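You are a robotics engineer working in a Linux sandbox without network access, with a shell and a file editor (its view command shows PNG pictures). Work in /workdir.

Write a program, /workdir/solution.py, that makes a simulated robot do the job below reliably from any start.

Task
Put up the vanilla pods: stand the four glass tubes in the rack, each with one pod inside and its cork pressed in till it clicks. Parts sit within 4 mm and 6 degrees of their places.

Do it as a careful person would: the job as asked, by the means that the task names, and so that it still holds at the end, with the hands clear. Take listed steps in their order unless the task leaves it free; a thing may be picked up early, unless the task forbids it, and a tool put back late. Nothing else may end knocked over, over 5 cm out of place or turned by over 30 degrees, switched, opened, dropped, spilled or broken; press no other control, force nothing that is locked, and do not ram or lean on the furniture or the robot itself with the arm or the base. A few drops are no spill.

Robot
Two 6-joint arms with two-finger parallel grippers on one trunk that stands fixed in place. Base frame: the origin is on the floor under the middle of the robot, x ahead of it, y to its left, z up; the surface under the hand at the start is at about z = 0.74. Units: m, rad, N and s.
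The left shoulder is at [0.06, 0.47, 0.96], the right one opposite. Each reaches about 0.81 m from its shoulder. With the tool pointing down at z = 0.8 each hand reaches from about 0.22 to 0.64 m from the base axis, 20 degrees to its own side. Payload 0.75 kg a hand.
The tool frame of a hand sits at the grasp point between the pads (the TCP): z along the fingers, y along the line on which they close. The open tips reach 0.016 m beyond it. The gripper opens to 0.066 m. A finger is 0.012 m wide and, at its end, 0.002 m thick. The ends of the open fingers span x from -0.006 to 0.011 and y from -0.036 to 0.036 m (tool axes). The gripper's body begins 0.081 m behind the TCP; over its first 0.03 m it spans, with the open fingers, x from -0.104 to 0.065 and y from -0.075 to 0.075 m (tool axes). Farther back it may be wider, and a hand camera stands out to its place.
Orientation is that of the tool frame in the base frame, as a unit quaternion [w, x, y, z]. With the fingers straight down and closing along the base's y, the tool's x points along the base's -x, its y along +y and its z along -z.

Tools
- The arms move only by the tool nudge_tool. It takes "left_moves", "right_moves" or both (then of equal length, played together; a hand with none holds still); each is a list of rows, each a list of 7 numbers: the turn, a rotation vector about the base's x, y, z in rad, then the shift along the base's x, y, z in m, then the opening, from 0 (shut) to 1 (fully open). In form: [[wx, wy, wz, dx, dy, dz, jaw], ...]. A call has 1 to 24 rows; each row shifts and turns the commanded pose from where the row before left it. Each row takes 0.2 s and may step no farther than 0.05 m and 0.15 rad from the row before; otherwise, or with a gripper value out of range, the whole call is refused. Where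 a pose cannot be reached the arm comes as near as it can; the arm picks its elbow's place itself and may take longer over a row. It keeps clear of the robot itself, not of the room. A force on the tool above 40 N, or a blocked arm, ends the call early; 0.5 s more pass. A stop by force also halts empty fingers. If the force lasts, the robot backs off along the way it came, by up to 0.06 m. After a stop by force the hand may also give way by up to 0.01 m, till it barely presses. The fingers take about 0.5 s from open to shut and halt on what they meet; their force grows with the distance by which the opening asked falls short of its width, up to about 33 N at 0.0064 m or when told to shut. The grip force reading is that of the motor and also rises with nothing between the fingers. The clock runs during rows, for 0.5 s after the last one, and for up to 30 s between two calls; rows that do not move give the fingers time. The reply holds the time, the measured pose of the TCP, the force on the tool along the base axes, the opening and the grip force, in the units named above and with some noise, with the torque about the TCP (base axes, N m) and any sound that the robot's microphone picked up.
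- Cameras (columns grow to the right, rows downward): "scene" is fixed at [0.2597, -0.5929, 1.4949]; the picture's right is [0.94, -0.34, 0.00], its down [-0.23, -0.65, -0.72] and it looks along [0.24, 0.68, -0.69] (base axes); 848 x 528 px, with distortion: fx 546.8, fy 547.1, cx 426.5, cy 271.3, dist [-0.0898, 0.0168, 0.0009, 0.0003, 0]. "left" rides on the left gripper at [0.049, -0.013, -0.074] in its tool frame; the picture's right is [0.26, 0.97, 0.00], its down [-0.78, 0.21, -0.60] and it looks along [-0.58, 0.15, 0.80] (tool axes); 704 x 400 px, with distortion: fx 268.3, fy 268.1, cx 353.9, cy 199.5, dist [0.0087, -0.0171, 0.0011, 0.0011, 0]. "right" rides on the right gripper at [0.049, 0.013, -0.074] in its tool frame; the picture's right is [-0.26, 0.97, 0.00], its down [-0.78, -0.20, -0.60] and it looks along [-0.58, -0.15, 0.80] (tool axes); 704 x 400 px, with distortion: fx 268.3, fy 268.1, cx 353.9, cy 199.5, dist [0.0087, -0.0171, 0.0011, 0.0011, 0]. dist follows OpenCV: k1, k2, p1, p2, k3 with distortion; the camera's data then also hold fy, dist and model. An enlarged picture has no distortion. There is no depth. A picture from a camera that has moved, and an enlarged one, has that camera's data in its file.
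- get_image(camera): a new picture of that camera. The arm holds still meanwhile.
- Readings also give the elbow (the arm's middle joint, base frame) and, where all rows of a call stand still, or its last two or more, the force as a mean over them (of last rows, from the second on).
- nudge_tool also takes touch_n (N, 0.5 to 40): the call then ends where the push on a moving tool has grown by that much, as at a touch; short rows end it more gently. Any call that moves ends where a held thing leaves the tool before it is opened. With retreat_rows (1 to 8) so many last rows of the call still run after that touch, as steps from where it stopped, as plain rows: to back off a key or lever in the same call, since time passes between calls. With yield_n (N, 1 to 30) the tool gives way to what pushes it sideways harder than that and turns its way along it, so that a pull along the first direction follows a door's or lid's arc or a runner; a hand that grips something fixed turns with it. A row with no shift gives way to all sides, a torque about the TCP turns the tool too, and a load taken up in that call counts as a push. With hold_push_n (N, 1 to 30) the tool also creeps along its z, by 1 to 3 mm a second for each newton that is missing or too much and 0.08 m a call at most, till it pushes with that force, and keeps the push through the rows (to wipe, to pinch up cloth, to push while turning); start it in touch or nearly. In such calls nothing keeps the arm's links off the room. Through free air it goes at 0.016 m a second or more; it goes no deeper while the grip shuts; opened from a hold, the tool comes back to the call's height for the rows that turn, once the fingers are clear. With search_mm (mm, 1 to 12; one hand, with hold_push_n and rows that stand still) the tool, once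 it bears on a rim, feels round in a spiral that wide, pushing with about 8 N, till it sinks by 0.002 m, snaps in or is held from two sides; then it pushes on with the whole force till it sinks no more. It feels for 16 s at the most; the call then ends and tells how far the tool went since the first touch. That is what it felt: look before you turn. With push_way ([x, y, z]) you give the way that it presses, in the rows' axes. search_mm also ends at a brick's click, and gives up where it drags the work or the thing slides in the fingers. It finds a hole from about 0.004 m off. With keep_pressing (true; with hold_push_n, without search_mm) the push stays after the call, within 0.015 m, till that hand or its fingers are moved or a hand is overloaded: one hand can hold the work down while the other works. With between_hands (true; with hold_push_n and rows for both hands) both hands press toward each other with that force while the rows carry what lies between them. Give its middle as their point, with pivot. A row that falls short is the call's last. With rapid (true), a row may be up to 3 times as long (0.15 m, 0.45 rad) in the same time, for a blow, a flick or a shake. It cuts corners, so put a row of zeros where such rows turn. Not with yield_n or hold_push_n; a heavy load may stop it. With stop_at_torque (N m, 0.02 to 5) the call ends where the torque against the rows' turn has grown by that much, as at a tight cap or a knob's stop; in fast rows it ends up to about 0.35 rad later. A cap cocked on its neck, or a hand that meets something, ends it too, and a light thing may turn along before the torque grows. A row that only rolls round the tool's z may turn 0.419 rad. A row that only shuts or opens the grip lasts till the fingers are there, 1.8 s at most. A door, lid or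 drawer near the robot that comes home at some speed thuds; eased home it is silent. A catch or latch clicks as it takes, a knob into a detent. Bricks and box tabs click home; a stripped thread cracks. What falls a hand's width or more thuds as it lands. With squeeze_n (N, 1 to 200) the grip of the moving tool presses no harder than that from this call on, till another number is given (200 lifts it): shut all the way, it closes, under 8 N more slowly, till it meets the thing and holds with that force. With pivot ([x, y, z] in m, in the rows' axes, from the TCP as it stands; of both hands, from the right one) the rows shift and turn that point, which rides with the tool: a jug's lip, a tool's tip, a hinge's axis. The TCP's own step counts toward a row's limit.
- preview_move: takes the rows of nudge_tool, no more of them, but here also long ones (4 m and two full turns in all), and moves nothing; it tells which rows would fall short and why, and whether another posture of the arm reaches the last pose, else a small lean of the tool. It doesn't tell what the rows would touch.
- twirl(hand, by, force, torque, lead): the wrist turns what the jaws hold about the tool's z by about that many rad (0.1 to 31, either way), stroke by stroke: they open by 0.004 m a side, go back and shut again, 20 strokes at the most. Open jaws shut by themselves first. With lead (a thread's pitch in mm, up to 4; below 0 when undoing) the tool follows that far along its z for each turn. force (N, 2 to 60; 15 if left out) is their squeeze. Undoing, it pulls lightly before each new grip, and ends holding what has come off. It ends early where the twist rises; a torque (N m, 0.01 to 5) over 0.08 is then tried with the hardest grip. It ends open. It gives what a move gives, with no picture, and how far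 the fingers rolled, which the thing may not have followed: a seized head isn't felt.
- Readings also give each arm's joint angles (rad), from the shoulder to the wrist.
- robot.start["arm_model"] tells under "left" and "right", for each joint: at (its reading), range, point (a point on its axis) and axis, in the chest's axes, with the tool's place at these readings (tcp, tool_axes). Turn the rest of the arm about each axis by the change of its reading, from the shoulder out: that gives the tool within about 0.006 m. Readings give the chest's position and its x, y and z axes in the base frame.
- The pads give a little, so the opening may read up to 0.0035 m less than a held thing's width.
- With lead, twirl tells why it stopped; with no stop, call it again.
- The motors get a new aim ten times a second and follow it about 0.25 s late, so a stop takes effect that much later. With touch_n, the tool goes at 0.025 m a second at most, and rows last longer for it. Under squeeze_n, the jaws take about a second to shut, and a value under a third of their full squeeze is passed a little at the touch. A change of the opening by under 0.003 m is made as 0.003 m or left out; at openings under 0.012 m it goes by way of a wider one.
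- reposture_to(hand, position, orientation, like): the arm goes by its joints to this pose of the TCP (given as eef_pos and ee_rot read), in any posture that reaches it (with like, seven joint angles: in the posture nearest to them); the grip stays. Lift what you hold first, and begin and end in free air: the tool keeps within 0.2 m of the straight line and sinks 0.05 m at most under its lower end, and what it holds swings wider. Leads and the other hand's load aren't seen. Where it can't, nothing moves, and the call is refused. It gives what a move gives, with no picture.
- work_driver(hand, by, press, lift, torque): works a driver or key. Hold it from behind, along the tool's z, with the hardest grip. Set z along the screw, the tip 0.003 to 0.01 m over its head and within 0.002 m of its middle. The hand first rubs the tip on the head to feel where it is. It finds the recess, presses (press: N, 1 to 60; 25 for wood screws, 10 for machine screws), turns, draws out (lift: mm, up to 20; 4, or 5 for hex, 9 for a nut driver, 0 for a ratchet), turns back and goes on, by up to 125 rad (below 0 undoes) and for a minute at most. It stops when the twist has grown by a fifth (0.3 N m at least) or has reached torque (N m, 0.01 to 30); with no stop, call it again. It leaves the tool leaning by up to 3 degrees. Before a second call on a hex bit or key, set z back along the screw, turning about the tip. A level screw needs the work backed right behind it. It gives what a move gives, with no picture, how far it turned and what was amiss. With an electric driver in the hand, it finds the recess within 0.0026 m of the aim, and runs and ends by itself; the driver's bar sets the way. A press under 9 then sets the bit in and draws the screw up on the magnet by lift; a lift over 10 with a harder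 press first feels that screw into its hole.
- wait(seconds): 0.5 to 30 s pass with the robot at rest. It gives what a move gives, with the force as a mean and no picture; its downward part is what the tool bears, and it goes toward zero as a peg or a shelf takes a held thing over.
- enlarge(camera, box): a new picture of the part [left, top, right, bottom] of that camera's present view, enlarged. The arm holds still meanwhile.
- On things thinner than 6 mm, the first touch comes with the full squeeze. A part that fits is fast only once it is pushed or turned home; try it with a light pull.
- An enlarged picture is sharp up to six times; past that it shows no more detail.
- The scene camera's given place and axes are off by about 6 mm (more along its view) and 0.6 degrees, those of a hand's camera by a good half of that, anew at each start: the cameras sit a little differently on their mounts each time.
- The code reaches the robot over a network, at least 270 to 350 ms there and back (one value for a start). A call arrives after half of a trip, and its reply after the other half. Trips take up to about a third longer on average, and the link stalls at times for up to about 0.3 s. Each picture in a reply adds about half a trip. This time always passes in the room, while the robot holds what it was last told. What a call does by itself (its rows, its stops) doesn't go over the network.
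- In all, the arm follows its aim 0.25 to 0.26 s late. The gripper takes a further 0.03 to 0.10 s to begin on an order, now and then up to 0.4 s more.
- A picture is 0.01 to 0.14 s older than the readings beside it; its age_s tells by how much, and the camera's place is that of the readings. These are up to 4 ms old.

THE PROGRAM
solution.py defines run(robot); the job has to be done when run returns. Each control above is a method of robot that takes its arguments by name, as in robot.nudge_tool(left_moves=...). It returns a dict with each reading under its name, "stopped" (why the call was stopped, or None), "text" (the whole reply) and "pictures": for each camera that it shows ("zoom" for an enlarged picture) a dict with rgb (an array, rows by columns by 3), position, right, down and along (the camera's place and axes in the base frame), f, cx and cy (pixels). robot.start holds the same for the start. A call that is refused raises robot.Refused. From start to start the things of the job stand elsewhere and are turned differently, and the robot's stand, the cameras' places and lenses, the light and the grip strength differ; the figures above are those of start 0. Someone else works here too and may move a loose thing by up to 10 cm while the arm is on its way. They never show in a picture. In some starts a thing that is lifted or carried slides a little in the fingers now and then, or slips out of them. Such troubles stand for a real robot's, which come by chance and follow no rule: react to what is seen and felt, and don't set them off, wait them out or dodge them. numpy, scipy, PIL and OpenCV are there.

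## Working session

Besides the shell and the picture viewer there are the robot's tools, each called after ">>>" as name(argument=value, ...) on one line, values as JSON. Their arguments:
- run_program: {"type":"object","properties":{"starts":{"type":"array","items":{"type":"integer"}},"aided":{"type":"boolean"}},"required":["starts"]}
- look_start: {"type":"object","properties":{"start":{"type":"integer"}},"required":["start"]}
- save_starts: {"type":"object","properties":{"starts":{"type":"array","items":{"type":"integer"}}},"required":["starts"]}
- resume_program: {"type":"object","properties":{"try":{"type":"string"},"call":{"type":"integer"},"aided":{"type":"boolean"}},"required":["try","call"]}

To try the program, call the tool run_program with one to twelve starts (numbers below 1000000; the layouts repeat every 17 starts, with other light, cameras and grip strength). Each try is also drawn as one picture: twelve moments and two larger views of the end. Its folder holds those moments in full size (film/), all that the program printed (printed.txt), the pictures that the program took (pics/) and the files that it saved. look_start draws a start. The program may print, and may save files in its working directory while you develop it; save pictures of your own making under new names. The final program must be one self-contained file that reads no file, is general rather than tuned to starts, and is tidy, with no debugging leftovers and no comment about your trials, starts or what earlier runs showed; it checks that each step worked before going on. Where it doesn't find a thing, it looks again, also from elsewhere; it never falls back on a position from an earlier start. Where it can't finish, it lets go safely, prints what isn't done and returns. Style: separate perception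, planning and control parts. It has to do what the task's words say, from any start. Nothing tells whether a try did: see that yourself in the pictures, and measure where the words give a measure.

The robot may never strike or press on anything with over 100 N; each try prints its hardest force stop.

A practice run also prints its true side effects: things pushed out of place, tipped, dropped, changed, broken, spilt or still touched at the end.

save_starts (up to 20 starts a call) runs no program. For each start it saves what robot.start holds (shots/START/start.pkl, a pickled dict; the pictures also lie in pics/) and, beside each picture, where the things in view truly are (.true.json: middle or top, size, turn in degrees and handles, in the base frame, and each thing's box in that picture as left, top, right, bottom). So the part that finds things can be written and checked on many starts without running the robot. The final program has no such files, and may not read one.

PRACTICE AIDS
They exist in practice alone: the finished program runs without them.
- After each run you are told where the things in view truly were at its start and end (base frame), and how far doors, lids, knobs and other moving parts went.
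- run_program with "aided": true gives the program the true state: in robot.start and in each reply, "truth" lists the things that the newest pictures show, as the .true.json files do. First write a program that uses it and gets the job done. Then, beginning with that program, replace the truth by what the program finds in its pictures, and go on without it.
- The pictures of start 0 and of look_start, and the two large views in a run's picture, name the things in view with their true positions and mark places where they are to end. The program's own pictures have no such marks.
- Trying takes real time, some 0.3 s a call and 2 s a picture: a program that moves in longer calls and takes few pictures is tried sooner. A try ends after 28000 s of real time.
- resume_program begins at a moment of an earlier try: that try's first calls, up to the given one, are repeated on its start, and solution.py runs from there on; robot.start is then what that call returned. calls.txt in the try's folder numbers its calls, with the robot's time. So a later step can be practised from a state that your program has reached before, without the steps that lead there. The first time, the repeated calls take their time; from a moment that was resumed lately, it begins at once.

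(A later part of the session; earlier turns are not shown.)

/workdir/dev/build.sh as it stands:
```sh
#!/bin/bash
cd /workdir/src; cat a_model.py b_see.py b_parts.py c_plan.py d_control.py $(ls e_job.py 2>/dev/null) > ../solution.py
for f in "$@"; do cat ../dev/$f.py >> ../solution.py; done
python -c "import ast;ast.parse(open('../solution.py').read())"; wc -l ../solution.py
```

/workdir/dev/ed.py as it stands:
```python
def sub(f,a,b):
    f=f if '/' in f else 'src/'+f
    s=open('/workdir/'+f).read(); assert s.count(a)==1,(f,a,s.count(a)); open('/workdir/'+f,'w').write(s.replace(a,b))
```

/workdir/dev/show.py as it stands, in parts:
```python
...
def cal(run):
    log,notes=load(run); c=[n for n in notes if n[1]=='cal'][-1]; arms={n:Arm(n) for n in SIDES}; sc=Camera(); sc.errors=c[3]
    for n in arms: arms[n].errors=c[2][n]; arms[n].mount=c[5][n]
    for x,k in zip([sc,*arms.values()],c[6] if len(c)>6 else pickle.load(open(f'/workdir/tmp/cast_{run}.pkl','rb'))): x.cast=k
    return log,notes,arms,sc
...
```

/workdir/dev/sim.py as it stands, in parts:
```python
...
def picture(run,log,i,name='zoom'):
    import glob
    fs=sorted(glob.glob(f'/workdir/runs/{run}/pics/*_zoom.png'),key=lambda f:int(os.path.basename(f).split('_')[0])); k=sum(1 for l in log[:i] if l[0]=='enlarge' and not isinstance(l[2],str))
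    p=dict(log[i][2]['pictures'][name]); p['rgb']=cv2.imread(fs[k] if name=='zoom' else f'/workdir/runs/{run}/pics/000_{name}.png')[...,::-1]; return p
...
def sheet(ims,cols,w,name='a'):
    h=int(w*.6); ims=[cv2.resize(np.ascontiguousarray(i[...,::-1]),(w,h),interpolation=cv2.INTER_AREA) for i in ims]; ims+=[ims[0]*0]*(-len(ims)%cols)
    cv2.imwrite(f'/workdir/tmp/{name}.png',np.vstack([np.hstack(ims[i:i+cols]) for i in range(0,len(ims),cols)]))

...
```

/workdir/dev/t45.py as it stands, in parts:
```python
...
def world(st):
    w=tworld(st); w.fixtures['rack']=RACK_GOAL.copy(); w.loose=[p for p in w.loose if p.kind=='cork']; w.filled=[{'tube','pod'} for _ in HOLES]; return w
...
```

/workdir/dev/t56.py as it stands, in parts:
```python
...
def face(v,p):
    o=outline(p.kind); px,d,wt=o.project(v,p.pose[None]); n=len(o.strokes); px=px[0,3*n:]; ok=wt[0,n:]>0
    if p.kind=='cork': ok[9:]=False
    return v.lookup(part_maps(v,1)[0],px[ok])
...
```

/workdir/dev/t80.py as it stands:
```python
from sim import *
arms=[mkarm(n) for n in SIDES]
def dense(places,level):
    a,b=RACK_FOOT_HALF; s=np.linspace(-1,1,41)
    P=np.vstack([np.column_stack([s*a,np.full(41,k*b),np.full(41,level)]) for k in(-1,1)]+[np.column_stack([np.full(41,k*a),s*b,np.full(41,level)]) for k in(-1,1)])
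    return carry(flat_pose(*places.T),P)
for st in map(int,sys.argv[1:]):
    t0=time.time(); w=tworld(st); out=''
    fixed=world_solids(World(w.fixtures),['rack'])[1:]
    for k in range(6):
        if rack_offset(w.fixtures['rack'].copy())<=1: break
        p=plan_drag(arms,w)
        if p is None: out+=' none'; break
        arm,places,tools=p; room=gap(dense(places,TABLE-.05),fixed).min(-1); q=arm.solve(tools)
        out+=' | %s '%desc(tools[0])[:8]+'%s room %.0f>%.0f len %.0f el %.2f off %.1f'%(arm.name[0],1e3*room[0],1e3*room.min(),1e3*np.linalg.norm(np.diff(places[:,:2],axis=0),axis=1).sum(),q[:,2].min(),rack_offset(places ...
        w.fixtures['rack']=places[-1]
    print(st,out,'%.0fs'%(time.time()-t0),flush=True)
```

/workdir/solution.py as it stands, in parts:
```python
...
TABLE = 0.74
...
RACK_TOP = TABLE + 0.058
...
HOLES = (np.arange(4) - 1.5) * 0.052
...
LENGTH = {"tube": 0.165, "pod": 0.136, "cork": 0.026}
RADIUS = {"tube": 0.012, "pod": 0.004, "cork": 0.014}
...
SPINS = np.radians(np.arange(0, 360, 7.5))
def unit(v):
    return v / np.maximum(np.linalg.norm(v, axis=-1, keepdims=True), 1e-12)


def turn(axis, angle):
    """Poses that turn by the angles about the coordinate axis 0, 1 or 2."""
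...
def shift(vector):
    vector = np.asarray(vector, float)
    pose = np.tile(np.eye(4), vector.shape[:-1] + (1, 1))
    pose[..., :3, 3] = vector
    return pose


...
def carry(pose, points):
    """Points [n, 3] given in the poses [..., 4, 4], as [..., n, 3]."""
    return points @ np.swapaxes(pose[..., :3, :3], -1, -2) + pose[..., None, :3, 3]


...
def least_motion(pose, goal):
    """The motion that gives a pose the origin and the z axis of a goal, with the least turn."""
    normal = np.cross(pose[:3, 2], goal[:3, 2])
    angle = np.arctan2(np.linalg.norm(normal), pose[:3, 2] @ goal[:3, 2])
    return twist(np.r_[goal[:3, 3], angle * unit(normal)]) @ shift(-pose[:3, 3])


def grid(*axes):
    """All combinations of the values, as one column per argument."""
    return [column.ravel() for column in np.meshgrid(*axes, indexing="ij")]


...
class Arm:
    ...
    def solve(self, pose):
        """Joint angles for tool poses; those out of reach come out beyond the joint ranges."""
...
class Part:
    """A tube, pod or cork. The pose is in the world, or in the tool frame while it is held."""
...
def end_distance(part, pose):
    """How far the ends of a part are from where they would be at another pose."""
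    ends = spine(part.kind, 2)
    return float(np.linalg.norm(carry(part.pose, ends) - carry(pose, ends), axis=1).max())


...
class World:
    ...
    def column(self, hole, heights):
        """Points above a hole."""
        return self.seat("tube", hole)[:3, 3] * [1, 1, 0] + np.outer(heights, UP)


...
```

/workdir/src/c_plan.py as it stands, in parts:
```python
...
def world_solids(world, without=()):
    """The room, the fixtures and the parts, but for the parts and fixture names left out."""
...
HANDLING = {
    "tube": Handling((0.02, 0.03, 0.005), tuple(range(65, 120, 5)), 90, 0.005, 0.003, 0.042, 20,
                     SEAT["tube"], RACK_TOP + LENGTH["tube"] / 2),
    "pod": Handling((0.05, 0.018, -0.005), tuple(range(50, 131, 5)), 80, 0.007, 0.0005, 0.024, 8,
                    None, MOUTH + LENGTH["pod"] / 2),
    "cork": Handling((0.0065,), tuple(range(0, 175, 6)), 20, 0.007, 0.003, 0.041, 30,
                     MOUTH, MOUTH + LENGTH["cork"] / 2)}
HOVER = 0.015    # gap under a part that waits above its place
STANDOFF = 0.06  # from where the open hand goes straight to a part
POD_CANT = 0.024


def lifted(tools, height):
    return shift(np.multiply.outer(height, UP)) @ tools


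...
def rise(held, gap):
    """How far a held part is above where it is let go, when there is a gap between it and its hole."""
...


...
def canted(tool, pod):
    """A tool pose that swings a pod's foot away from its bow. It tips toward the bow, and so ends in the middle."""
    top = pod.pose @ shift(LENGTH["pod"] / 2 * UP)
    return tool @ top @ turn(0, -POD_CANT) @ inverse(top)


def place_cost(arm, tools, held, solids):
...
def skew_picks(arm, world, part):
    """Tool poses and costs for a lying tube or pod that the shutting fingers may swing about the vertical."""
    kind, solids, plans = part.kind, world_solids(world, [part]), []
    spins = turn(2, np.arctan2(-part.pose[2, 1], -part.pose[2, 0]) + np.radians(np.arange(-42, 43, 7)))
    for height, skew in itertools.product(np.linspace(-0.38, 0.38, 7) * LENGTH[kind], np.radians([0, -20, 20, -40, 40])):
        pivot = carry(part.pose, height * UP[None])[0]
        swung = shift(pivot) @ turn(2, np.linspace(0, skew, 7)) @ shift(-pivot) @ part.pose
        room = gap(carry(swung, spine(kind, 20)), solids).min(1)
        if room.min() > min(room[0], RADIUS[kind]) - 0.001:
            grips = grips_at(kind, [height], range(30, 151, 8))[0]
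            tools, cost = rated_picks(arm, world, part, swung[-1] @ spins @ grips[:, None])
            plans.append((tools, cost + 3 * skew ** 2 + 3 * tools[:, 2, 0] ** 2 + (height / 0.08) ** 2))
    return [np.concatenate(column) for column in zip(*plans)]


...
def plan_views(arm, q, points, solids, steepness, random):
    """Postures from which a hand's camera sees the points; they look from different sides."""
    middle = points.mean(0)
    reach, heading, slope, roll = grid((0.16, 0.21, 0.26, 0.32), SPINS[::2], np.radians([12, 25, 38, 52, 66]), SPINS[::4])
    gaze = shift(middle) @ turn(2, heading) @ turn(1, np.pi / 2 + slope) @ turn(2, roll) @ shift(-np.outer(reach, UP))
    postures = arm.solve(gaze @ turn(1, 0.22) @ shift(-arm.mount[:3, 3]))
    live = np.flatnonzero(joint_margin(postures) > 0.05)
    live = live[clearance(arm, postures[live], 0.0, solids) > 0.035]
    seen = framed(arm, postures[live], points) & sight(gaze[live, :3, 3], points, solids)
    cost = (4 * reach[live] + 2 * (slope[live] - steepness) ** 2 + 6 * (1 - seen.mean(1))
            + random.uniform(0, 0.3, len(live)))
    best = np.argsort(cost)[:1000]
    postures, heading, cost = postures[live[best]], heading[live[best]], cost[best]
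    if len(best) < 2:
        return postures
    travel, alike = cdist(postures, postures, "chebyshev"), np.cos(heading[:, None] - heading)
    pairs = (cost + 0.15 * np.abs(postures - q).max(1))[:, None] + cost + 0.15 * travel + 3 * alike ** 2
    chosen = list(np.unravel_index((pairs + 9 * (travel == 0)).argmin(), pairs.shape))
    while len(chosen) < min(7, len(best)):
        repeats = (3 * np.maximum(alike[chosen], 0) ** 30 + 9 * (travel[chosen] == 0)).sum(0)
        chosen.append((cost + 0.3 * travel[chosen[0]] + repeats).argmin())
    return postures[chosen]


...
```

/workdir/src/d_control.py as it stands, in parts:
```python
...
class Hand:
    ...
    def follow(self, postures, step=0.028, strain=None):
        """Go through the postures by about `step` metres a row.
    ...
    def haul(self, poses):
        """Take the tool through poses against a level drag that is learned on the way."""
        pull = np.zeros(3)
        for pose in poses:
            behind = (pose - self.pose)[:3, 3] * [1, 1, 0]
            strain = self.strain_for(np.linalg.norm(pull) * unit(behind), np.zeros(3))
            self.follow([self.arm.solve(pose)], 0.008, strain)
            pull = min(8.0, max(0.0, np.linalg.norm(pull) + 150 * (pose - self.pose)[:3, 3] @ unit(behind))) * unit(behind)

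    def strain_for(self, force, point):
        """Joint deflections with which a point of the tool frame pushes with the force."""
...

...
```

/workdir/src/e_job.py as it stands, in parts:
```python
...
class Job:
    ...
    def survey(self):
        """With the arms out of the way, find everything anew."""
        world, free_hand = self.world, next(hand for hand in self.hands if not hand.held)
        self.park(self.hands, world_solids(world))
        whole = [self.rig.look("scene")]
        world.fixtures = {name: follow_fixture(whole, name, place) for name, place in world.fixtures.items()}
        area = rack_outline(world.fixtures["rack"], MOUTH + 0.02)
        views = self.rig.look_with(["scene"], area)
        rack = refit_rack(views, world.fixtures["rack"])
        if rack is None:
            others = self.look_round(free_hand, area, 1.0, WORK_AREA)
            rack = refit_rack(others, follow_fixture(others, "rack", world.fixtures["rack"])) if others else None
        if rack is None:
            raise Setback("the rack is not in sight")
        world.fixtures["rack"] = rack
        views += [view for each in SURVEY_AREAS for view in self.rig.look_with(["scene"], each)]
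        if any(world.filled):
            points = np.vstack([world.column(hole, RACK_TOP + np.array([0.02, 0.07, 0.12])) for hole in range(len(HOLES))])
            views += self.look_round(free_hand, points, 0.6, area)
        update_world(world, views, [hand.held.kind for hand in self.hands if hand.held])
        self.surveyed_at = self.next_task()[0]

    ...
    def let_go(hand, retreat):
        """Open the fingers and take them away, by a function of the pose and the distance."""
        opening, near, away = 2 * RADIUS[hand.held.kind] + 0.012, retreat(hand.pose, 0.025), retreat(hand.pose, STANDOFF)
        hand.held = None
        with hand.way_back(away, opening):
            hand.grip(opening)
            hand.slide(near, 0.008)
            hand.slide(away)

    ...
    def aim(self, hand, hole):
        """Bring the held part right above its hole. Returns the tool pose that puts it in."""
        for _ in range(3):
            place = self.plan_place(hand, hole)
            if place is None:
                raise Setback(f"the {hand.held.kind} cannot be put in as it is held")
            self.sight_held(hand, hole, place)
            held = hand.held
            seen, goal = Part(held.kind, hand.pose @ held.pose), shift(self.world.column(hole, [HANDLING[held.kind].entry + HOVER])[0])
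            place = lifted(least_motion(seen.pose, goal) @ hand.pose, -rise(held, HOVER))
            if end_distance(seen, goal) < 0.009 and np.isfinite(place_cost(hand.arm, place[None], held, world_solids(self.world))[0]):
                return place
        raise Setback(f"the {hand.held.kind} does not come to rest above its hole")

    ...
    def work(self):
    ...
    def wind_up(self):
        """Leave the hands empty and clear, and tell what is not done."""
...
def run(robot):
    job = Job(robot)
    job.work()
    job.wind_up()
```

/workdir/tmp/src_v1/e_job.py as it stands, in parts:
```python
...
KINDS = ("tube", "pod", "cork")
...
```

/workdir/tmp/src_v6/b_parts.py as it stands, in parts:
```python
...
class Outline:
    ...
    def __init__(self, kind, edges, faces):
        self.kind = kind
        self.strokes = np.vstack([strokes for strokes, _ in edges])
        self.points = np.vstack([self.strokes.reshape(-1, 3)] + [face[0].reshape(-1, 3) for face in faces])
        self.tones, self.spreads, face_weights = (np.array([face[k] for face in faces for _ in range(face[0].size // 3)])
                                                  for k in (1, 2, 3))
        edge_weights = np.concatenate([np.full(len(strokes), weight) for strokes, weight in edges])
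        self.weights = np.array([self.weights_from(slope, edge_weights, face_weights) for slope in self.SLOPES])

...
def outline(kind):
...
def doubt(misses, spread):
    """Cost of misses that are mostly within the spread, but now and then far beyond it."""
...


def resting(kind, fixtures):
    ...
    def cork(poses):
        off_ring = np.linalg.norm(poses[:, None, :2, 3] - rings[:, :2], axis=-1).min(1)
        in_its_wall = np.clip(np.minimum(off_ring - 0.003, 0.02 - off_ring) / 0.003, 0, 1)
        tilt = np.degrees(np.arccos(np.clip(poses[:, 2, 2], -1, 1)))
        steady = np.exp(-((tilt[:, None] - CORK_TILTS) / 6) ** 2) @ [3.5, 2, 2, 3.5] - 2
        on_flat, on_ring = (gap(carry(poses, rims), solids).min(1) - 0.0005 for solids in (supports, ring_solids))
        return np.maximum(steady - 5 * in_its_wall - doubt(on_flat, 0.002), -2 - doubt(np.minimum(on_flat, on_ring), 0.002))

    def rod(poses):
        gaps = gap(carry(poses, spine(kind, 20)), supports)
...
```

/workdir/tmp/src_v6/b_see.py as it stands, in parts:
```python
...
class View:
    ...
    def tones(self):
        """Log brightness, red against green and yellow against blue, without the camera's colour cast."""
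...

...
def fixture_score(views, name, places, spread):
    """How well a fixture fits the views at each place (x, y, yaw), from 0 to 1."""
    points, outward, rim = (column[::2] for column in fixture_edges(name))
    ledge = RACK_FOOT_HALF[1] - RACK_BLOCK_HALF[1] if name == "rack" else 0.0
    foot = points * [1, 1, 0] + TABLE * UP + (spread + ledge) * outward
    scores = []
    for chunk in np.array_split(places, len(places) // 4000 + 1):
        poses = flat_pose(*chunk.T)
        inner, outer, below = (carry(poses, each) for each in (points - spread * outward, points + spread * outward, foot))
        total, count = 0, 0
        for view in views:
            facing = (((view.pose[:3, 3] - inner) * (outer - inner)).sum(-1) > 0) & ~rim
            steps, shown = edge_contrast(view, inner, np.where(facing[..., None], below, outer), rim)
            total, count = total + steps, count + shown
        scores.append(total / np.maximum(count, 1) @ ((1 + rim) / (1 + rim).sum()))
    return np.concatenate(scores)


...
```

```bash
cd /workdir; for d in runs/01[0-9]_* runs/02[023]_*; do f=$d/spy.txt; [ -f $f ] || continue; n=$(grep -c "width" $f); s=$(grep -E "SETBACK.*(left the tool|slipped|not seen in the fingers)" $f | awk '{print $1":"$4}' | tr '\n' ' '); echo -n "$(basename $d) $n [$s]; "; done; echo; grep -l DROP runs/*/spy.txt | tr '\n' ' '
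```

```text
017_start0 7 []; 017_start12 11 []; 017_start9 8 []; 018_start11 14 []; 018_start14 5 [149:fetch ]; 018_start5 13 []; 019_start19 14 []; 019_start20 13 [576:fetch ]; 019_start24 14 []; 019_start27 12 []; 019_start29 7 []; 019_start31 12 []; 019_start33 13 []; 019_start34 7 []; 020_start35 12 []; 020_start38 16 []; 020_start40 8 []; 020_start42 12 []; 020_start43 12 [620:fetch ]; 020_start47 11 []; 020_start49 14 []; 020_start51 14 []; 022_start54 13 []; 022_start56 13 []; 022_start57 13 []; 022_start60 13 []; 022_start65 13 []; 022_start66 12 []; 022_start68 13 []; 023_start35 13 []; 023_start38 13 []; 023_start42 14 [490:fetch ]; 023_start57 13 []; 023_start65 12 []; 
runs/020_start35/spy.txt runs/020_start38/spy.txt runs/020_start40/spy.txt runs/020_start42/spy.txt runs/020_start43/spy.txt runs/020_start47/spy.txt runs/020_start49/spy.txt runs/020_start51/spy.txt runs/021_start35/spy.txt runs/021_start40/spy.txt runs/021_start42/spy.txt runs/021_start43/spy.txt runs/021_start47/spy.txt runs/021_start51/spy.txt runs/021_start52/spy.txt 
```

```bash
cd /workdir/dev; cat > e84.py <<'EOF'
from ed import sub
sub('b_parts.py','''        self.tones, self.spreads, face_weights = (np.array([face[k] for face in faces for _ in range(face[0].size // 3)])
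                                                  for k in (1, 2, 3))
''','''        counts = [face[0].size // 3 for face in faces]
        self.tones, self.spreads, face_weights = (np.repeat([face[k] for face in faces], counts, 0) for k in (1, 2, 3))
''')
sub('b_parts.py','''        return np.maximum(steady - 5 * in_its_wall - doubt(on_flat, 0.002), -2 - doubt(np.minimum(on_flat, on_ring), 0.002))
''','''        return np.maximum(steady - 5 * in_its_wall - doubt(on_flat, 0.002),
                          -2 - doubt(np.minimum(on_flat, on_ring), 0.002))
''')
sub('b_see.py','''        inner, outer, below = (carry(poses, each) for each in (points - spread * outward, points + spread * outward, foot))
''','''        inner, outer = (carry(poses, points + sign * spread * outward) for sign in (-1, 1))
        below = carry(poses, foot_line)
''')
sub('b_see.py','''    foot = points * [1, 1, 0] + TABLE''','''    foot_line = points * [1, 1, 0] + TABLE''')
sub('c_plan.py','''    spins = turn(2, np.arctan2(-part.pose[2, 1], -part.pose[2, 0]) + np.radians(np.arange(-42, 43, 7)))
    for height, skew in itertools.product(np.linspace(-0.38, 0.38, 7) * LENGTH[kind], np.radians([0, -20, 20, -40, 40])):
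''','''    spins = turn(2, np.arctan2(-part.pose[2, 1], -part.pose[2, 0]) + np.radians(np.arange(-42, 43, 7)))
    for height, skew in zip(*grid(np.linspace(-0.38, 0.38, 7) * LENGTH[kind], np.radians([0, -20, 20, -40, 40]))):
''')
sub('c_plan.py','''    reach, heading, slope, roll = grid((0.16, 0.21, 0.26, 0.32), SPINS[::2], np.radians([12, 25, 38, 52, 66]), SPINS[::4])
''','''    reach, heading, slope, roll = grid((0.16, 0.21, 0.26, 0.32), SPINS[::2],
                                       np.radians([12, 25, 38, 52, 66]), SPINS[::4])
''')
sub('c_plan.py','''POD_CANT = 0.024
''','''POD_CANT = 0.024  # by which a pod leans when it is let go
''')
sub('c_plan.py','''HOVER = 0.015    # gap''','''HOVER = 0.015     # gap''')
sub('c_plan.py','''STANDOFF = 0.06  # from''','''STANDOFF = 0.06   # from''')
sub('c_plan.py','''    """A tool pose that swings a pod's foot away from its bow. It tips toward the bow, and so ends in the middle."""''','''    """The tool pose with a pod's foot swung away from its bow; it tips toward the bow and so rests more centred."""''')
sub('d_control.py','''        pull = np.zeros(3)
        for pose in poses:
            behind = (pose - self.pose)[:3, 3] * [1, 1, 0]
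            strain = self.strain_for(np.linalg.norm(pull) * unit(behind), np.zeros(3))
            self.follow([self.arm.solve(pose)], 0.008, strain)
            pull = min(8.0, max(0.0, np.linalg.norm(pull) + 150 * (pose - self.pose)[:3, 3] @ unit(behind))) * unit(behind)
''','''        pull = 0.0
        for pose in poses:
            way = unit((pose - self.pose)[:3, 3] * [1, 1, 0])
            self.follow([self.arm.solve(pose)], 0.008, self.strain_for(pull * way, np.zeros(3)))
            pull = np.clip(pull + 150 * (pose - self.pose)[:3, 3] @ way, 0.0, 8.0)
''')
sub('e_job.py','''            points = np.vstack([world.column(hole, RACK_TOP + np.array([0.02, 0.07, 0.12])) for hole in range(len(HOLES))])
''','''            heights = RACK_TOP + np.array([0.02, 0.07, 0.12])
            points = np.vstack([world.column(hole, heights) for hole in range(len(HOLES))])
''')
sub('e_job.py','''        opening, near, away = 2 * RADIUS[hand.held.kind] + 0.012, retreat(hand.pose, 0.025), retreat(hand.pose, STANDOFF)
''','''        opening = 2 * RADIUS[hand.held.kind] + 0.012
        near, away = retreat(hand.pose, 0.025), retreat(hand.pose, STANDOFF)
''')
sub('e_job.py','''            seen, goal = Part(held.kind, hand.pose @ held.pose), shift(self.world.column(hole, [HANDLING[held.kind].entry + HOVER])[0])
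            place = lifted(least_motion(seen.pose, goal) @ hand.pose, -rise(held, HOVER))
            if end_distance(seen, goal) < 0.009 and np.isfinite(place_cost(hand.arm, place[None], held, world_solids(self.world))[0]):
                return place
''','''            seen = Part(held.kind, hand.pose @ held.pose)
            goal = shift(self.world.column(hole, [HANDLING[held.kind].entry + HOVER])[0])
            place = lifted(least_motion(seen.pose, goal) @ hand.pose, -rise(held, HOVER))
            cost = place_cost(hand.arm, place[None], held, world_solids(self.world))[0]
            if end_distance(seen, goal) < 0.009 and np.isfinite(cost):
                return place
''')
sub('e_job.py','''    job.work()
    job.wind_up()''','''    try:
        job.work()
    finally:
        job.wind_up()''')
EOF
python e84.py; awk 'length>120{print FILENAME":"FNR": "length}' ../src/*.py; ./build.sh; python - <<'EOF'
import ast,re,collections
s=open('/workdir/solution.py').read(); t=ast.parse(s)
names=[n.name for n in ast.walk(t) if isinstance(n,(ast.FunctionDef,ast.ClassDef))]+[x.id for n in t.body if isinstance(n,ast.Assign) for tg in n.targets for x in ast.walk(tg) if isinstance(x,ast.Name)]
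print([n for n in names if len(re.findall(r'\b'+n+r'\b',s))<2])
EOF
python t80.py 6 14; python t42.py 3; python - <<'EOF'
from sim import *
for k in KINDS: o=outline(k); print(o.tones.shape,o.spreads.shape,o.weights.shape,o.weights.sum())
EOF
grep -n -B3 -A8 "1014 SETBACK" ../runs/021_start43/spy.txt | cut -c1-160
```

```text
2344 ../solution.py
['run']
6  | lean  40 r room 46>39 len 181 el 0.86 off 0.4 2s
14  | lean  10 l room 46>21 len 228 el 1.36 off 1.6 none 3s
3 4 r0:0.1(tip18) | r0:0.1(tip9) | r0:0.4(tip24) | r180:1.6(tip3)>r90:0.4(tip5) 15s
(18, 3) (18, 3) (61, 50) 1878.8
(18, 3) (18, 3) (61, 44) 2196.0
(36, 3) (36, 3) (61, 82) 1491.7496535845003
311-1013    reg left True [2.0 -1.6 -0.3] head -76
312-1014    reg scene True [0.6 -1.1 -0.3] head 86
313-1014   held cork 0.42 foot moved [0.9 1.3 2.0] err[0.1 1.4 -1.4] tilt 20/26 tube off [-0.0 0.9 0.0]
314:1014 SETBACK in put_in the cork cannot be put in as it is held
315-1014 survey t=2941 cpu=662
316-1019   moved pod board [-0.074  0.076 -0.166]
317-1020   rack [-0.0 -0.1 -1.4]
318-1034     hole 0 tube 0.55 cork 0.00 shadow ['s 0.04', 's 0.03', 's 0.04', 'l 0.04', 'l 0.08']
319-1034     hole 1 tube 0.52 cork 0.01 shadow ['s 0.31', 's 0.31', 's 0.29', 'l 0.30', 'l 0.58']
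320-1034     hole 2 tube 0.46 cork 0.46 shadow ['s 0.35', 's 0.34', 's 0.36', 'l 0.54', 'l 0.36']
321-1034     hole 3 tube 0.40 cork 0.47 shadow ['s 0.36', 's 0.35', 's 0.34', 'l 0.47', 'l 0.32']
322-1034   world rack [ 0.387  0.049 -0.14 ] [-0.3 0.4] t|tp|tpc|tpc
```

```bash
cd /workdir/dev; ./build.sh spy rec; cp -r ../src ../tmp/src_v7; df -h /workdir | tail -1; free -m | head -2
```

```text
2474 ../solution.py
/dev/vda        252G  7.9G   74G  10% /
               total        used        free      shared  buff/cache   available
Mem:            3984         389        3416          13         427        3595
```

>>> run_program(starts=[69,71,72,73,74,75,77])

```text
start 69: the program ran to its end; ended at 1797 s after 701 calls; force stops 0; side effects: none; picture: runs/024_start69/film.png
truly, at the start (base frame, m): tube rack middle [0.557, 0.077, 0.769], turned -141.0 degrees; glass tube middle [0.578, 0.442, 0.767], turned 86.0 degrees; glass tube middle [0.574, 0.386, 0.767], turned 86.0 degrees; glass tube middle [0.569, 0.323, 0.767], turned 86.0 degrees; glass tube middle [0.564, 0.263, 0.767], turned 86.0 degrees; whole vanilla pod middle [0.603, -0.121, 0.764], turned 90.0 degrees; whole vanilla pod middle [0.603, -0.173, 0.764], turned 90.0 degrees; whole vanilla pod middle [0.603, -0.225, 0.764], turned 90.0 degrees; whole vanilla pod middle [0.603, -0.277, 0.764], turned 90.0 degrees; cork middle [0.501, -0.047, 0.753], turned -90.0 degrees; cork middle [0.477, -0.254, 0.762], turned -15.0 degrees; cork middle [0.581, -0.321, 0.753], turned 97.0 degrees; cork middle [0.452, -0.32, 0.753], turned -175.0 degrees; pod board middle [0.568, -0.2, 0.753], turned -90.0 degrees; tube board middle [0.571, 0.354, 0.751], turned -94.0 degrees
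truly, at the end (base frame, m): tube rack middle [0.406, 0.036, 0.769], turned 171.0 degrees; glass tube middle [0.483, 0.024, 0.84], turned 8.0 degrees; glass tube middle [0.431, 0.031, 0.84], turned -18.0 degrees; glass tube middle [0.38, 0.039, 0.84], turned -11.0 degrees; glass tube middle [0.329, 0.047, 0.84], turned -15.0 degrees; whole vanilla pod middle [0.326, 0.048, 0.83], turned 175.0 degrees; whole vanilla pod middle [0.376, 0.04, 0.83], turned 178.0 degrees; whole vanilla pod middle [0.428, 0.033, 0.83], turned 168.0 degrees; whole vanilla pod middle [0.479, 0.023, 0.83], turned 167.0 degrees; cork middle [0.329, 0.047, 0.924], turned -169.0 degrees; cork middle [0.483, 0.024, 0.924], turned -51.0 degrees; cork middle [0.431, 0.031, 0.924], turned 60.0 degrees; cork middle [0.38, 0.039, 0.924], turned -121.0 degrees; tube board middle [0.571, 0.354, 0.751], turned -94.0 degrees
All four tubes stand in the rack, each with a pod inside and its cork clicked in.

start 71: the program ran to its end; ended at 1890 s after 732 calls; force stops 0; side effects: none; picture: runs/024_start71/film.png
truly, at the start (base frame, m): tube rack middle [0.617, 0.069, 0.769], turned 65.0 degrees; glass tube middle [0.574, 0.447, 0.767], turned 94.0 degrees; glass tube middle [0.579, 0.391, 0.767], turned 94.0 degrees; glass tube middle [0.583, 0.327, 0.767], turned 94.0 degrees; glass tube middle [0.588, 0.267, 0.767], turned 94.0 degrees; whole vanilla pod middle [0.6, -0.121, 0.764], turned 93.0 degrees; whole vanilla pod middle [0.603, -0.173, 0.764], turned 93.0 degrees; whole vanilla pod middle [0.605, -0.225, 0.764], turned 93.0 degrees; whole vanilla pod middle [0.608, -0.277, 0.764], turned 93.0 degrees; cork middle [0.437, -0.285, 0.753], turned -165.0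 degrees; cork middle [0.447, -0.18, 0.762], turned 147.0 degrees; cork middle [0.481, -0.233, 0.763], turned -87.0 degrees; cork middle [0.526, -0.368, 0.753], turned 173.0 degrees; pod board middle [0.569, -0.202, 0.753], turned -87.0 degrees; tube board middle [0.581, 0.359, 0.751], turned -86.0 degrees
truly, at the end (base frame, m): tube rack middle [0.396, 0.027, 0.769], turned -8.0 degrees; glass tube middle [0.473, 0.015, 0.84], turned 17.0 degrees; glass tube middle [0.421, 0.023, 0.84], turned -17.0 degrees; glass tube middle [0.37, 0.029, 0.84], turned -3.0 degrees; glass tube middle [0.318, 0.037, 0.84], turned -1.0 degrees; whole vanilla pod middle [0.315, 0.037, 0.83], turned 176.0 degrees; whole vanilla pod middle [0.418, 0.022, 0.83], turned 170.0 degrees; whole vanilla pod middle [0.471, 0.018, 0.83], turned 158.0 degrees; whole vanilla pod middle [0.367, 0.03, 0.83], turned 172.0 degrees; cork middle [0.421, 0.023, 0.924], turned 51.0 degrees; cork middle [0.473, 0.015, 0.924], turned -140.0 degrees; cork middle [0.37, 0.029, 0.924], turned 11.0 degrees; cork middle [0.318, 0.037, 0.924], turned -161.0 degrees
Setback: the fingers did not get hold.
All four tubes stand in the rack, each with a pod inside and its cork clicked in.

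start 72: the program ran to its end; ended at 3167 s after 1120 calls; force stops 0; side effects: none; picture: runs/024_start72/film.png
truly, at the start (base frame, m): tube rack middle [0.541, 0.018, 0.769], turned -153.0 degrees; glass tube middle [0.562, 0.449, 0.767], turned 102.0 degrees; glass tube middle [0.573, 0.393, 0.767], turned 102.0 degrees; glass tube middle [0.587, 0.331, 0.767], turned 102.0 degrees; glass tube middle [0.599, 0.273, 0.767], turned 102.0 degrees; whole vanilla pod middle [0.603, -0.121, 0.764], turned 90.0 degrees; whole vanilla pod middle [0.603, -0.173, 0.764], turned 90.0 degrees; whole vanilla pod middle [0.603, -0.225, 0.764], turned 90.0 degrees; whole vanilla pod middle [0.603, -0.277, 0.764], turned 90.0 degrees; cork middle [0.508, -0.175, 0.762], turned 0.0 degrees; cork middle [0.626, -0.365, 0.753], turned -139.0 degrees; cork middle [0.46, -0.208, 0.762], turned -124.0 degrees; cork middle [0.45, -0.105, 0.762], turned -178.0 degrees
truly, at the end (base frame, m): tube rack middle [0.396, 0.012, 0.769], turned 172.0 degrees; glass tube middle [0.37, 0.015, 0.84], turned -9.0 degrees; glass tube middle [0.318, 0.022, 0.84], turned -33.0 degrees; glass tube middle [0.473, 0.001, 0.84], turned 19.0 degrees; glass tube middle [0.422, 0.008, 0.84], turned 9.0 degrees; whole vanilla pod middle [0.315, 0.021, 0.83], turned 172.0 degrees; whole vanilla pod middle [0.367, 0.015, 0.829], turned 176.0 degrees; whole vanilla pod middle [0.418, 0.01, 0.83], turned 179.0 degrees; whole vanilla pod middle [0.47, 0.002, 0.83], turned 174.0 degrees; cork middle [0.422, 0.008, 0.924], turned 65.0 degrees; cork middle [0.318, 0.022, 0.924], turned 124.0 degrees; cork middle [0.473, 0.001, 0.924], turned 179.0 degrees; cork middle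 [0.37, 0.015, 0.924], turned 139.0 degrees; tube board middle [0.579, 0.364, 0.751], turned -78.0 degrees
Setback: the left arm stopped: stopped in row 8 (left hand): the held thing left the tool; the commanded pose is now the measured one.
Setback: the fingers met something on their way.
Setback: no loose tube is in sight.
Setback: no loose tube is in sight.
Setback: no loose tube is in sight.
All four tubes stand in the rack, each with a pod inside and its cork clicked in.

start 73: the program ran to its end; ended at 1681 s after 658 calls; force stops 0; side effects: none; picture: runs/024_start73/film.png
truly, at the start (base frame, m): tube rack middle [0.54, 0.049, 0.769], turned -145.0 degrees; glass tube middle [0.561, 0.443, 0.767], turned 100.0 degrees; glass tube middle [0.571, 0.388, 0.767], turned 100.0 degrees; glass tube middle [0.583, 0.325, 0.767], turned 100.0 degrees; glass tube middle [0.594, 0.266, 0.767], turned 100.0 degrees; whole vanilla pod middle [0.597, -0.124, 0.764], turned 93.0 degrees; whole vanilla pod middle [0.6, -0.176, 0.764], turned 93.0 degrees; whole vanilla pod middle [0.603, -0.227, 0.764], turned 93.0 degrees; whole vanilla pod middle [0.606, -0.279, 0.764], turned 93.0 degrees; cork middle [0.478, -0.236, 0.763], turned 60.0 degrees; cork middle [0.475, -0.184, 0.763], turned -87.0 degrees; cork middle [0.636, -0.368, 0.753], turned -53.0 degrees; cork middle [0.5, -0.307, 0.762], turned 99.0 degrees; pod board middle [0.566, -0.205, 0.753], turned -87.0 degrees; tube board middle [0.577, 0.356, 0.751], turned -80.0 degrees
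truly, at the end (base frame, m): tube rack middle [0.389, 0.019, 0.769], turned 174.0 degrees; glass tube middle [0.415, 0.016, 0.84], turned 3.0 degrees; glass tube middle [0.466, 0.011, 0.84], turned -4.0 degrees; glass tube middle [0.363, 0.021, 0.84], turned -1.0 degrees; glass tube middle [0.311, 0.026, 0.84], turned -11.0 degrees; whole vanilla pod middle [0.309, 0.028, 0.83], turned 153.0 degrees; whole vanilla pod middle [0.36, 0.021, 0.83], turned 178.0 degrees; whole vanilla pod middle [0.411, 0.016, 0.83], turned 171.0 degrees; whole vanilla pod middle [0.464, 0.009, 0.83], turned -176.0 degrees; cork middle [0.415, 0.016, 0.924], turned 150.0 degrees; cork middle [0.363, 0.021, 0.924], turned -13.0 degrees; cork middle [0.311, 0.026, 0.924], turned -165.0 degrees; cork middle [0.466, 0.011, 0.924], turned -172.0 degrees
All four tubes stand in the rack, each with a pod inside and its cork clicked in.

start 74: the program ran to its end; ended at 1953 s after 736 calls; force stops 1, the hardest at 40 N; side effects: none; picture: runs/024_start74/film.png
truly, at the start (base frame, m): tube rack middle [0.563, 0.07, 0.769], turned 32.0 degrees; glass tube middle [0.591, 0.448, 0.767], turned 82.0 degrees; glass tube middle [0.583, 0.392, 0.767], turned 82.0 degrees; glass tube middle [0.573, 0.329, 0.767], turned 82.0 degrees; glass tube middle [0.565, 0.27, 0.767], turned 82.0 degrees; whole vanilla pod middle [0.603, -0.121, 0.764], turned 90.0 degrees; whole vanilla pod middle [0.603, -0.173, 0.764], turned 90.0 degrees; whole vanilla pod middle [0.603, -0.225, 0.764], turned 90.0 degrees; whole vanilla pod middle [0.603, -0.277, 0.764], turned 90.0 degrees; cork middle [0.433, -0.145, 0.753], turned -5.0 degrees; cork middle [0.478, -0.174, 0.763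], turned -90.0 degrees; cork middle [0.674, -0.32, 0.753], turned -54.0 degrees; cork middle [0.377, -0.297, 0.753], turned 62.0 degrees; pod board middle [0.568, -0.2, 0.753], turned -90.0 degrees
truly, at the end (base frame, m): tube rack middle [0.396, 0.032, 0.769], turned -8.0 degrees; glass tube middle [0.473, 0.021, 0.84], turned 16.0 degrees; glass tube middle [0.421, 0.028, 0.84], turned -11.0 degrees; glass tube middle [0.319, 0.042, 0.84], turned -8.0 degrees; glass tube middle [0.37, 0.034, 0.84], turned 3.0 degrees; whole vanilla pod middle [0.315, 0.042, 0.83], turned 175.0 degrees; whole vanilla pod middle [0.367, 0.034, 0.83], turned -180.0 degrees; whole vanilla pod middle [0.471, 0.018, 0.83], turned -153.0 degrees; whole vanilla pod middle [0.418, 0.029, 0.83], turned 180.0 degrees; cork middle [0.421, 0.028, 0.924], turned 17.0 degrees; cork middle [0.473, 0.021, 0.924], turned -53.0 degrees; cork middle [0.37, 0.034, 0.924], turned -87.0 degrees; cork middle [0.319, 0.042, 0.924], turned 128.0 degrees
Setback: the right arm stopped: stopped in row 5 (right hand): the force on the tool passed its limit at 40 N (the readings are from after the stop); the commanded pose is now the measured one.
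Setback: the cork is not where it was seen.
Setback: the cork is not where it was seen.
All four tubes stand in the rack, each with a pod inside and its cork clicked in.

start 75: the program ran to its end; ended at 2053 s after 760 calls; force stops 0; side effects: none; picture: runs/024_start75/film.png
truly, at the start (base frame, m): tube rack middle [0.603, 0.092, 0.769], turned 8.0 degrees; glass tube middle [0.571, 0.445, 0.767], turned 95.0 degrees; glass tube middle [0.576, 0.389, 0.767], turned 95.0 degrees; glass tube middle [0.582, 0.326, 0.767], turned 95.0 degrees; glass tube middle [0.588, 0.266, 0.767], turned 95.0 degrees; whole vanilla pod middle [0.617, -0.144, 0.764], turned 86.0 degrees; whole vanilla pod middle [0.613, -0.196, 0.764], turned 86.0 degrees; whole vanilla pod middle [0.61, -0.247, 0.764], turned 86.0 degrees; whole vanilla pod middle [0.606, -0.299, 0.764], turned 86.0 degrees; cork middle [0.461, -0.178, 0.762], turned -131.0 degrees; cork middle [0.569, -0.046, 0.753], turned -50.0 degrees; cork middle [0.469, -0.109, 0.762], turned -29.0 degrees; cork middle [0.516, -0.164, 0.762], turned 76.0 degrees; pod board middle [0.576, -0.22, 0.753], turned -94.0 degrees
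truly, at the end (base frame, m): tube rack middle [0.395, 0.036, 0.769], turned -7.0 degrees; glass tube middle [0.472, 0.026, 0.84], turned 15.0 degrees; glass tube middle [0.42, 0.032, 0.84], turned -10.0 degrees; glass tube middle [0.37, 0.039, 0.84], turned -5.0 degrees; glass tube middle [0.317, 0.045, 0.84], turned -7.0 degrees; whole vanilla pod middle [0.416, 0.031, 0.83], turned 167.0 degrees; whole vanilla pod middle [0.366, 0.04, 0.83], turned 180.0 degrees; whole vanilla pod middle [0.469, 0.027, 0.83], turned 178.0 degrees; whole vanilla pod middle [0.314, 0.045, 0.83], turned -163.0 degrees; cork middle [0.472, 0.026, 0.924], turned -50.0 degrees; cork middle [0.317, 0.045, 0.924], turned 107.0 degrees; cork middle [0.37, 0.039, 0.924], turned -59.0 degrees; cork middle [0.42, 0.032, 0.924], turned 46.0 degrees
Setback: no pod is within reach.
All four tubes stand in the rack, each with a pod inside and its cork clicked in.

start 77: the program ran to its end; ended at 1640 s after 670 calls; force stops 0; side effects: none; picture: runs/024_start77/film.png
truly, at the start (base frame, m): tube rack middle [0.606, 0.114, 0.769], turned 94.0 degrees; glass tube middle [0.573, 0.492, 0.767], turned 84.0 degrees; glass tube middle [0.567, 0.436, 0.767], turned 84.0 degrees; glass tube middle [0.56, 0.372, 0.767], turned 84.0 degrees; glass tube middle [0.553, 0.313, 0.767], turned 84.0 degrees; whole vanilla pod middle [0.603, -0.071, 0.764], turned 90.0 degrees; whole vanilla pod middle [0.603, -0.123, 0.764], turned 90.0 degrees; whole vanilla pod middle [0.603, -0.175, 0.764], turned 90.0 degrees; whole vanilla pod middle [0.603, -0.227, 0.764], turned 90.0 degrees; cork middle [0.478, -0.072, 0.763], turned -90.0 degrees; cork middle [0.478, -0.124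, 0.763], turned -90.0 degrees; cork middle [0.478, -0.176, 0.763], turned -90.0 degrees; cork middle [0.463, -0.249, 0.762], turned -4.0 degrees; pod board middle [0.568, -0.15, 0.753], turned -90.0 degrees
truly, at the end (base frame, m): tube rack middle [0.393, 0.047, 0.769], turned 168.0 degrees; glass tube middle [0.367, 0.052, 0.84], turned -1.0 degrees; glass tube middle [0.469, 0.031, 0.84], turned -8.0 degrees; glass tube middle [0.419, 0.042, 0.84], turned 2.0 degrees; glass tube middle [0.317, 0.062, 0.84], turned -11.0 degrees; whole vanilla pod middle [0.313, 0.063, 0.83], turned 171.0 degrees; whole vanilla pod middle [0.364, 0.052, 0.83], turned 178.0 degrees; whole vanilla pod middle [0.417, 0.044, 0.829], turned 168.0 degrees; whole vanilla pod middle [0.466, 0.029, 0.83], turned 171.0 degrees; cork middle [0.419, 0.042, 0.924], turned -75.0 degrees; cork middle [0.317, 0.062, 0.924], turned -111.0 degrees; cork middle [0.367, 0.052, 0.924], turned -128.0 degrees; cork middle [0.469, 0.031, 0.924], turned 147.0 degrees; tube board middle [0.563, 0.404, 0.751], turned -96.0 degrees
All four tubes stand in the rack, each with a pod inside and its cork clicked in.
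```

```bash
cd /workdir; sed -n 9,140p runs/024_start72/spy.txt | grep -v -E "reg |hole |^[0-9]+     (pod|cork)|   rack " | cut -c1-190
```

```text
68 draw_rack t=158 cpu=36
91 survey t=239 cpu=38
99   moved rack [ 0.009 -0.001  0.02 ]
105   world rack [ 0.396  0.013 -0.132]  |||
105     tube 0.44 at[585.6 332.6 767.1] tilt 90; 0.43 at[598.5 275.8 766.9] tilt 90
105 fetch tube 3 t=262 cpu=70
105   chose left [585.6 332.6 767.1] lean 0 angle 90
108   near tube 0.42 moved 3.5 at[586.3 334.7 766.5] tilt 90
120   width 22.6
120 put_in left 3 t=327 cpu=73
133   held tube 0.37 foot moved [0.2 -3.0 -0.8] at[474.1 -0.7 894.9] tilt 0 
140   lower True [-0.0 0.8 0.1]
145 fetch tube 2 t=386 cpu=77
145   chose left [598.5 275.8 766.9] lean 5 angle 95
149   near tube 0.43 moved 1.7 at[598.9 275.6 766.7] tilt 90
154     stopped in row 8 (left hand): the held thing left the tool; the commanded pose is now the measured o [-18.   7.   2.] [ 1. -0.  0.]
157 SETBACK in fetch the left arm stopped: stopped in row 8 (left hand): the held thing left the tool; the commanded pose is now the measured one
157 survey t=415 cpu=80
182   world rack [ 0.396  0.013 -0.132]  |||t
182     tube 0.47 at[599.5 278.2 767.2] tilt 90
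182 fetch tube 2 t=485 cpu=121
182   chose left [599.5 278.2 767.2] lean 18 angle 80
186   near tube 0.45 moved 2.0 at[600.7 278.0 766.8] tilt 90
201 SETBACK in fetch the fingers met something on their way
201 survey t=554 cpu=124
225   world rack [ 0.396  0.013 -0.131]  |||t
225     tube 0.46 at[600.0 278.7 767.0] tilt 90
225 fetch tube 2 t=609 cpu=162
225 search tube t=609 cpu=162
266   chose left [600.2 278.6 766.8] lean 9 angle 100
269   near tube 0.45 moved 0.9 at[600.3 278.9 766.5] tilt 90
278   width 22.4
278 put_in left 2 t=799 cpu=187
289   held tube 0.37 foot moved [-0.7 -7.0 1.1] at[420.5 5.7 895.9] tilt 2 
300   lower True [-0.0 0.0 0.1]
305 fetch tube 1 t=861 cpu=191
309 search tube t=882 cpu=191
349 SETBACK in choose no loose tube is in sight
349 survey t=1010 cpu=216
369   world rack [ 0.396  0.014 -0.134]  ||t|t
369 fetch tube 1 t=1058 cpu=258
369 search tube t=1058 cpu=258
408 SETBACK in choose no loose tube is in sight
408 survey t=1217 cpu=283
428   world rack [ 0.397  0.013 -0.134]  ||t|t
428 fetch tube 1 t=1264 cpu=322
428 search tube t=1264 cpu=322
470   chose left [560.7 451.5 767.0] lean 0 angle 90
473   near tube 0.42 moved 1.4 at[560.4 452.3 767.0] tilt 90
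479   width 22.6
479 put_in left 1 t=1458 cpu=350
491   held tube 0.38 foot moved [-0.5 -0.1 -0.6] at[370.5 16.8 895.0] tilt 0 
495   lower True [-0.2 0.9 0.8]
500 fetch tube 0 t=1510 cpu=355
504 search tube t=1531 cpu=355
543 SETBACK in choose no loose tube is in sight
543 survey t=1651 cpu=380
562   world rack [ 0.397  0.014 -0.132]  |t|t|t
562 fetch tube 0 t=1698 cpu=425
562 search tube t=1698 cpu=425
601   chose left [573.0 396.2 766.6] lean 1 angle 90
604   near tube 0.35 moved 0.7 at[572.8 396.8 766.7] tilt 90
614   width 22.6
614 put_in left 0 t=1883 cpu=453
626   held tube 0.33 foot moved [-1.0 1.8 -2.0] at[317.8 24.8 894.5] tilt 1 
629   lower True [-0.9 0.7 0.3]
634 survey t=1932 cpu=457
659   world rack [ 0.396  0.013 -0.131]  t|t|t|t
659 fetch pod 3 t=2000 cpu=493
659   chose right [603.3 -275.8 764.4] lean 15 angle 105
663   near pod 0.65 moved 3.0 at[605.2 -274.8 762.4] tilt 90
678   width 4.2
678 put_in right 3 t=2067 cpu=495
```

```bash
cd /workdir; for r in 71 74 75; do echo == $r; grep -B5 -A0 SETBACK runs/024_start$r/spy.txt | grep -v "hole " | cut -c1-200; done; grep -E 'moved (pod|tube) board' runs/024*/spy.txt
```

```text
== 71
284     cork 0.58 at[449.7 -176.8 761.5] tilt 0; 0.54 at[439.8 -281.9 753.9] tilt 2; 0.52 at[483.9 -229.1 762.4] tilt 1; 0.45 at[529.3 -364.8 752.9] tilt 180
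284 fetch pod 3 t=731 cpu=163
284   chose right [610.8 -274.3 764.0] lean 16 angle 105
288   near pod 0.66 moved 4.1 at[614.7 -273.9 764.2] tilt 90
291   near pod 0.62 moved 3.6 at[611.1 -273.8 764.3] tilt 90
298 SETBACK in fetch the fingers did not get hold
== 74
67     pod 0.73 at[605.0 -128.6 764.6] tilt 89; 0.70 at[604.9 -284.1 764.4] tilt 89; 0.69 at[604.6 -180.4 764.4] tilt 89; 0.68 at[605.2 -232.2 764.5] tilt 89
67     cork 0.56 at[378.8 -302.0 753.6] tilt 179; 0.54 at[474.7 -185.3 774.9] tilt 2; 0.54 at[435.6 -151.1 754.0] tilt 4; 0.41 at[674.7 -326.1 753.7] tilt 1
67 draw_rack t=153 cpu=38
71   rack [-0.4 0.3 -3.3]
79     stopped in row 5 (right hand): the force on the tool passed its limit at 40 N (the readings are from [ 0. -0.  1.] [-17. -21.   2.]
83 SETBACK in draw_rack the right arm stopped: stopped in row 5 (right hand): the force on the tool passed its limit at 40 N (the readings are from after the stop); the commanded pose is now the measu
--
423   world rack [ 0.4    0.027 -0.143]  tp|tp|tp|tp
423     cork 0.56 at[435.8 -149.7 752.6] tilt 1; 0.50 at[480.4 -178.4 762.3] tilt 1; 0.47 at[379.2 -301.3 752.5] tilt 180; 0.41 at[674.8 -326.1 753.7] tilt 1
423 fetch cork 3 t=1087 cpu=212
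423   chose right [435.8 -149.7 752.6] lean 36 angle 36
426   near cork None
426 SETBACK in fetch the cork is not where it was seen
--
500   lower True [1.3 1.5 2.2]
505 fetch cork 1 t=1324 cpu=266
505   chose right [674.9 -326.0 753.7] lean 54 angle 54
509   near cork None
509 SETBACK in fetch the cork is not where it was seen
== 75
385   held pod 0.42 foot moved [-2.0 -0.9 0.6] at[365.8 33.4 1007.5] tilt 2 
392   lower True [1.2 -0.6 0.6]
393     heard: thud [-1. -1. -1.] [-1. -2.  1.]
397 fetch pod 0 t=1061 cpu=192
397 SETBACK in choose no pod is within reach
```

```bash
cd /workdir/dev; cat show.py; sed -n 1,9p ../runs/024_start72/spy.txt | cut -c1-200; python - <<'EOF'
from show import *
run='024_start72'; log,notes,arms,sc=cal(run)
I=[i for i in list(range(91,106))+list(range(305,330)) if log[i][0]=='enlarge']; print([(i,log[i][1]['camera']) for i in I])
EOF
```

```text
from sim import *
def cal(run):
    log,notes=load(run); c=[n for n in notes if n[1]=='cal'][-1]; arms={n:Arm(n) for n in SIDES}; sc=Camera(); sc.errors=c[3]
    for n in arms: arms[n].errors=c[2][n]; arms[n].mount=c[5][n]
    for x,k in zip([sc,*arms.values()],c[6] if len(c)>6 else pickle.load(open(f'/workdir/tmp/cast_{run}.pkl','rb'))): x.cast=k
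    return log,notes,arms,sc
def draw(v,kind,T,half=None,n=260,O=None,c=None):
    o=outline(kind); im,M=crop(v,T[:3,3] if c is None else c,half or LENGTH[kind]/2+.015,n); px,d,s=o.project(v,T[None]); px=(px[0]-M[:,2])/M[0,0]; k=3*len(o.strokes); s=np.c_[np.repeat(s[:,:k//3],3,1),s[:,k//3:]]>.05
    for j,(p,q) in enumerate(zip(px,s[0])):
        if q and np.abs(p).max()<5000: cv2.circle(im,tuple(np.rint(p*8).astype(int)),7,(255,0,0) if j<k else (0,0,255),-1,cv2.LINE_AA,3)
    return im
if __name__=='__main__':
    run=sys.argv[1]; log,notes,arms,sc=cal(run); C=commands(log); a,b=int(sys.argv[2]),int(sys.argv[3])
    for i in range(a,min(b,len(log))):
        name,kw,r=log[i]
        if name=='nudge_tool' and not isinstance(r,str):
            h='left' if 'left_moves' in kw else 'right'; q=j6(r,h); T=arms[h].tool(q)
            extra=[l for l in r['text'].split('\n') if not l.startswith(('t:','left','right','chest'))]
            print(i,'%.0f'%r['t'],h[0],len(kw[h+'_moves']),(T[:3,3]*1e3).round(1),'lag',((C[i][h]-q)*1e3).round().astype(int),'F',np.round(r[h+'_ft_force']).astype(int),'w%.1f'%(r[h+'_gripper_width']*1e3),' '.join(extra)[:90])
        else: print(i,name,kw.get('camera',''))
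        for n in notes:
            if n[0]==i and n[1]=='job': print('   >',n[2],n[3])
            if n[0]==i and n[1]=='settle': print('   settle',n[2],(n[4]*1e3).round(1),(n[5]*1e3).round(1),np.degrees(n[6]).round(1))
def unplain(a,run,log,arms,sc):
    if isinstance(a,tuple) and a[0]=='view':
        v=getview(run,log,a[1],arms,sc)
        if len(a)>2: v.pose=a[2].copy()
        return v
    if isinstance(a,tuple) and a[0]=='part': return Part(a[1],a[2].copy(),a[3])
    if isinstance(a,tuple) and a[0]=='world': return World({k:v.copy() for k,v in a[1].items()},[Part(p[1],p[2].copy(),p[3]) for p in a[2]],[set(s) for s in a[3]],list(a[4]) if isinstance(a[4],list) else [])
    if isinstance(a,list): return [unplain(b,run,log,arms,sc) for b in a]
    return a
def cases(run,name,kind=None,calls=None):
    log,notes,arms,sc=cal(run); G=[n[2] for n in notes if n[1]=='G']
    for n in notes:
        if n[1]=='see' and n[2]==name and (calls is None or n[0] in calls) and (kind is None or kind in [x[1] if isinstance(x,tuple) else x for x in n[3] if isinstance(x,(tuple,str))]):
            yield n[0],unplain(n[3],run,log,arms,sc),unplain(n[4],run,log,arms,sc)
RUNS=('016_start0','016_start3','016_start11','016_start12')
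0 calibrate t=0 cpu=0
58   calibrate True [0.0 0.0]
58 survey t=149 cpu=8
62   rack [-0.0 -0.1 1.0]
68   world rack [0.541 0.02  0.474]  |||
68     tube 0.43 at[598.2 275.7 767.0] tilt 90; 0.39 at[585.9 331.6 766.9] tilt 90
68     pod 0.72 at[604.4 -224.1 764.7] tilt 90; 0.70 at[604.1 -172.3 764.7] tilt 89; 0.70 at[604.5 -120.0 764.2] tilt 89; 0.65 at[604.7 -275.9 764.4] tilt 89
68     cork 0.62 at[450.6 -102.9 761.7] tilt 1; 0.51 at[509.1 -172.6 761.6] tilt 0; 0.47 at[461.4 -205.6 761.8] tilt 4; 0.40 at[618.4 -367.3 753.3] tilt 1
68 draw_rack t=158 cpu=36
[(93, 'scene'), (94, 'scene'), (96, 'left'), (98, 'left'), (100, 'scene'), (101, 'scene'), (102, 'scene'), (103, 'scene'), (104, 'scene'), (105, 'scene'), (305, 'right'), (310, 'scene'), (312, 'left'), (314, 'left'), (316, 'scene'), (318, 'left'), (320, 'left'), (322, 'scene'), (325, 'right'), (327, 'right'), (329, 'scene')]
```

```bash
cd /workdir/dev; python - <<'EOF'
from show import *
run='024_start72'; log,notes,arms,sc=cal(run); print(sc.cast,[a.cast for a in arms.values()])
sheet([picture(run,log,i)['rgb'] for i in (93,100,312,314)],2,700)
EOF
```

```text
[ 0.     -0.0846 -0.1166] [array([ 0.    , -0.0031, -0.0367]), array([ 0.    , -0.0476, -0.0523])]
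```

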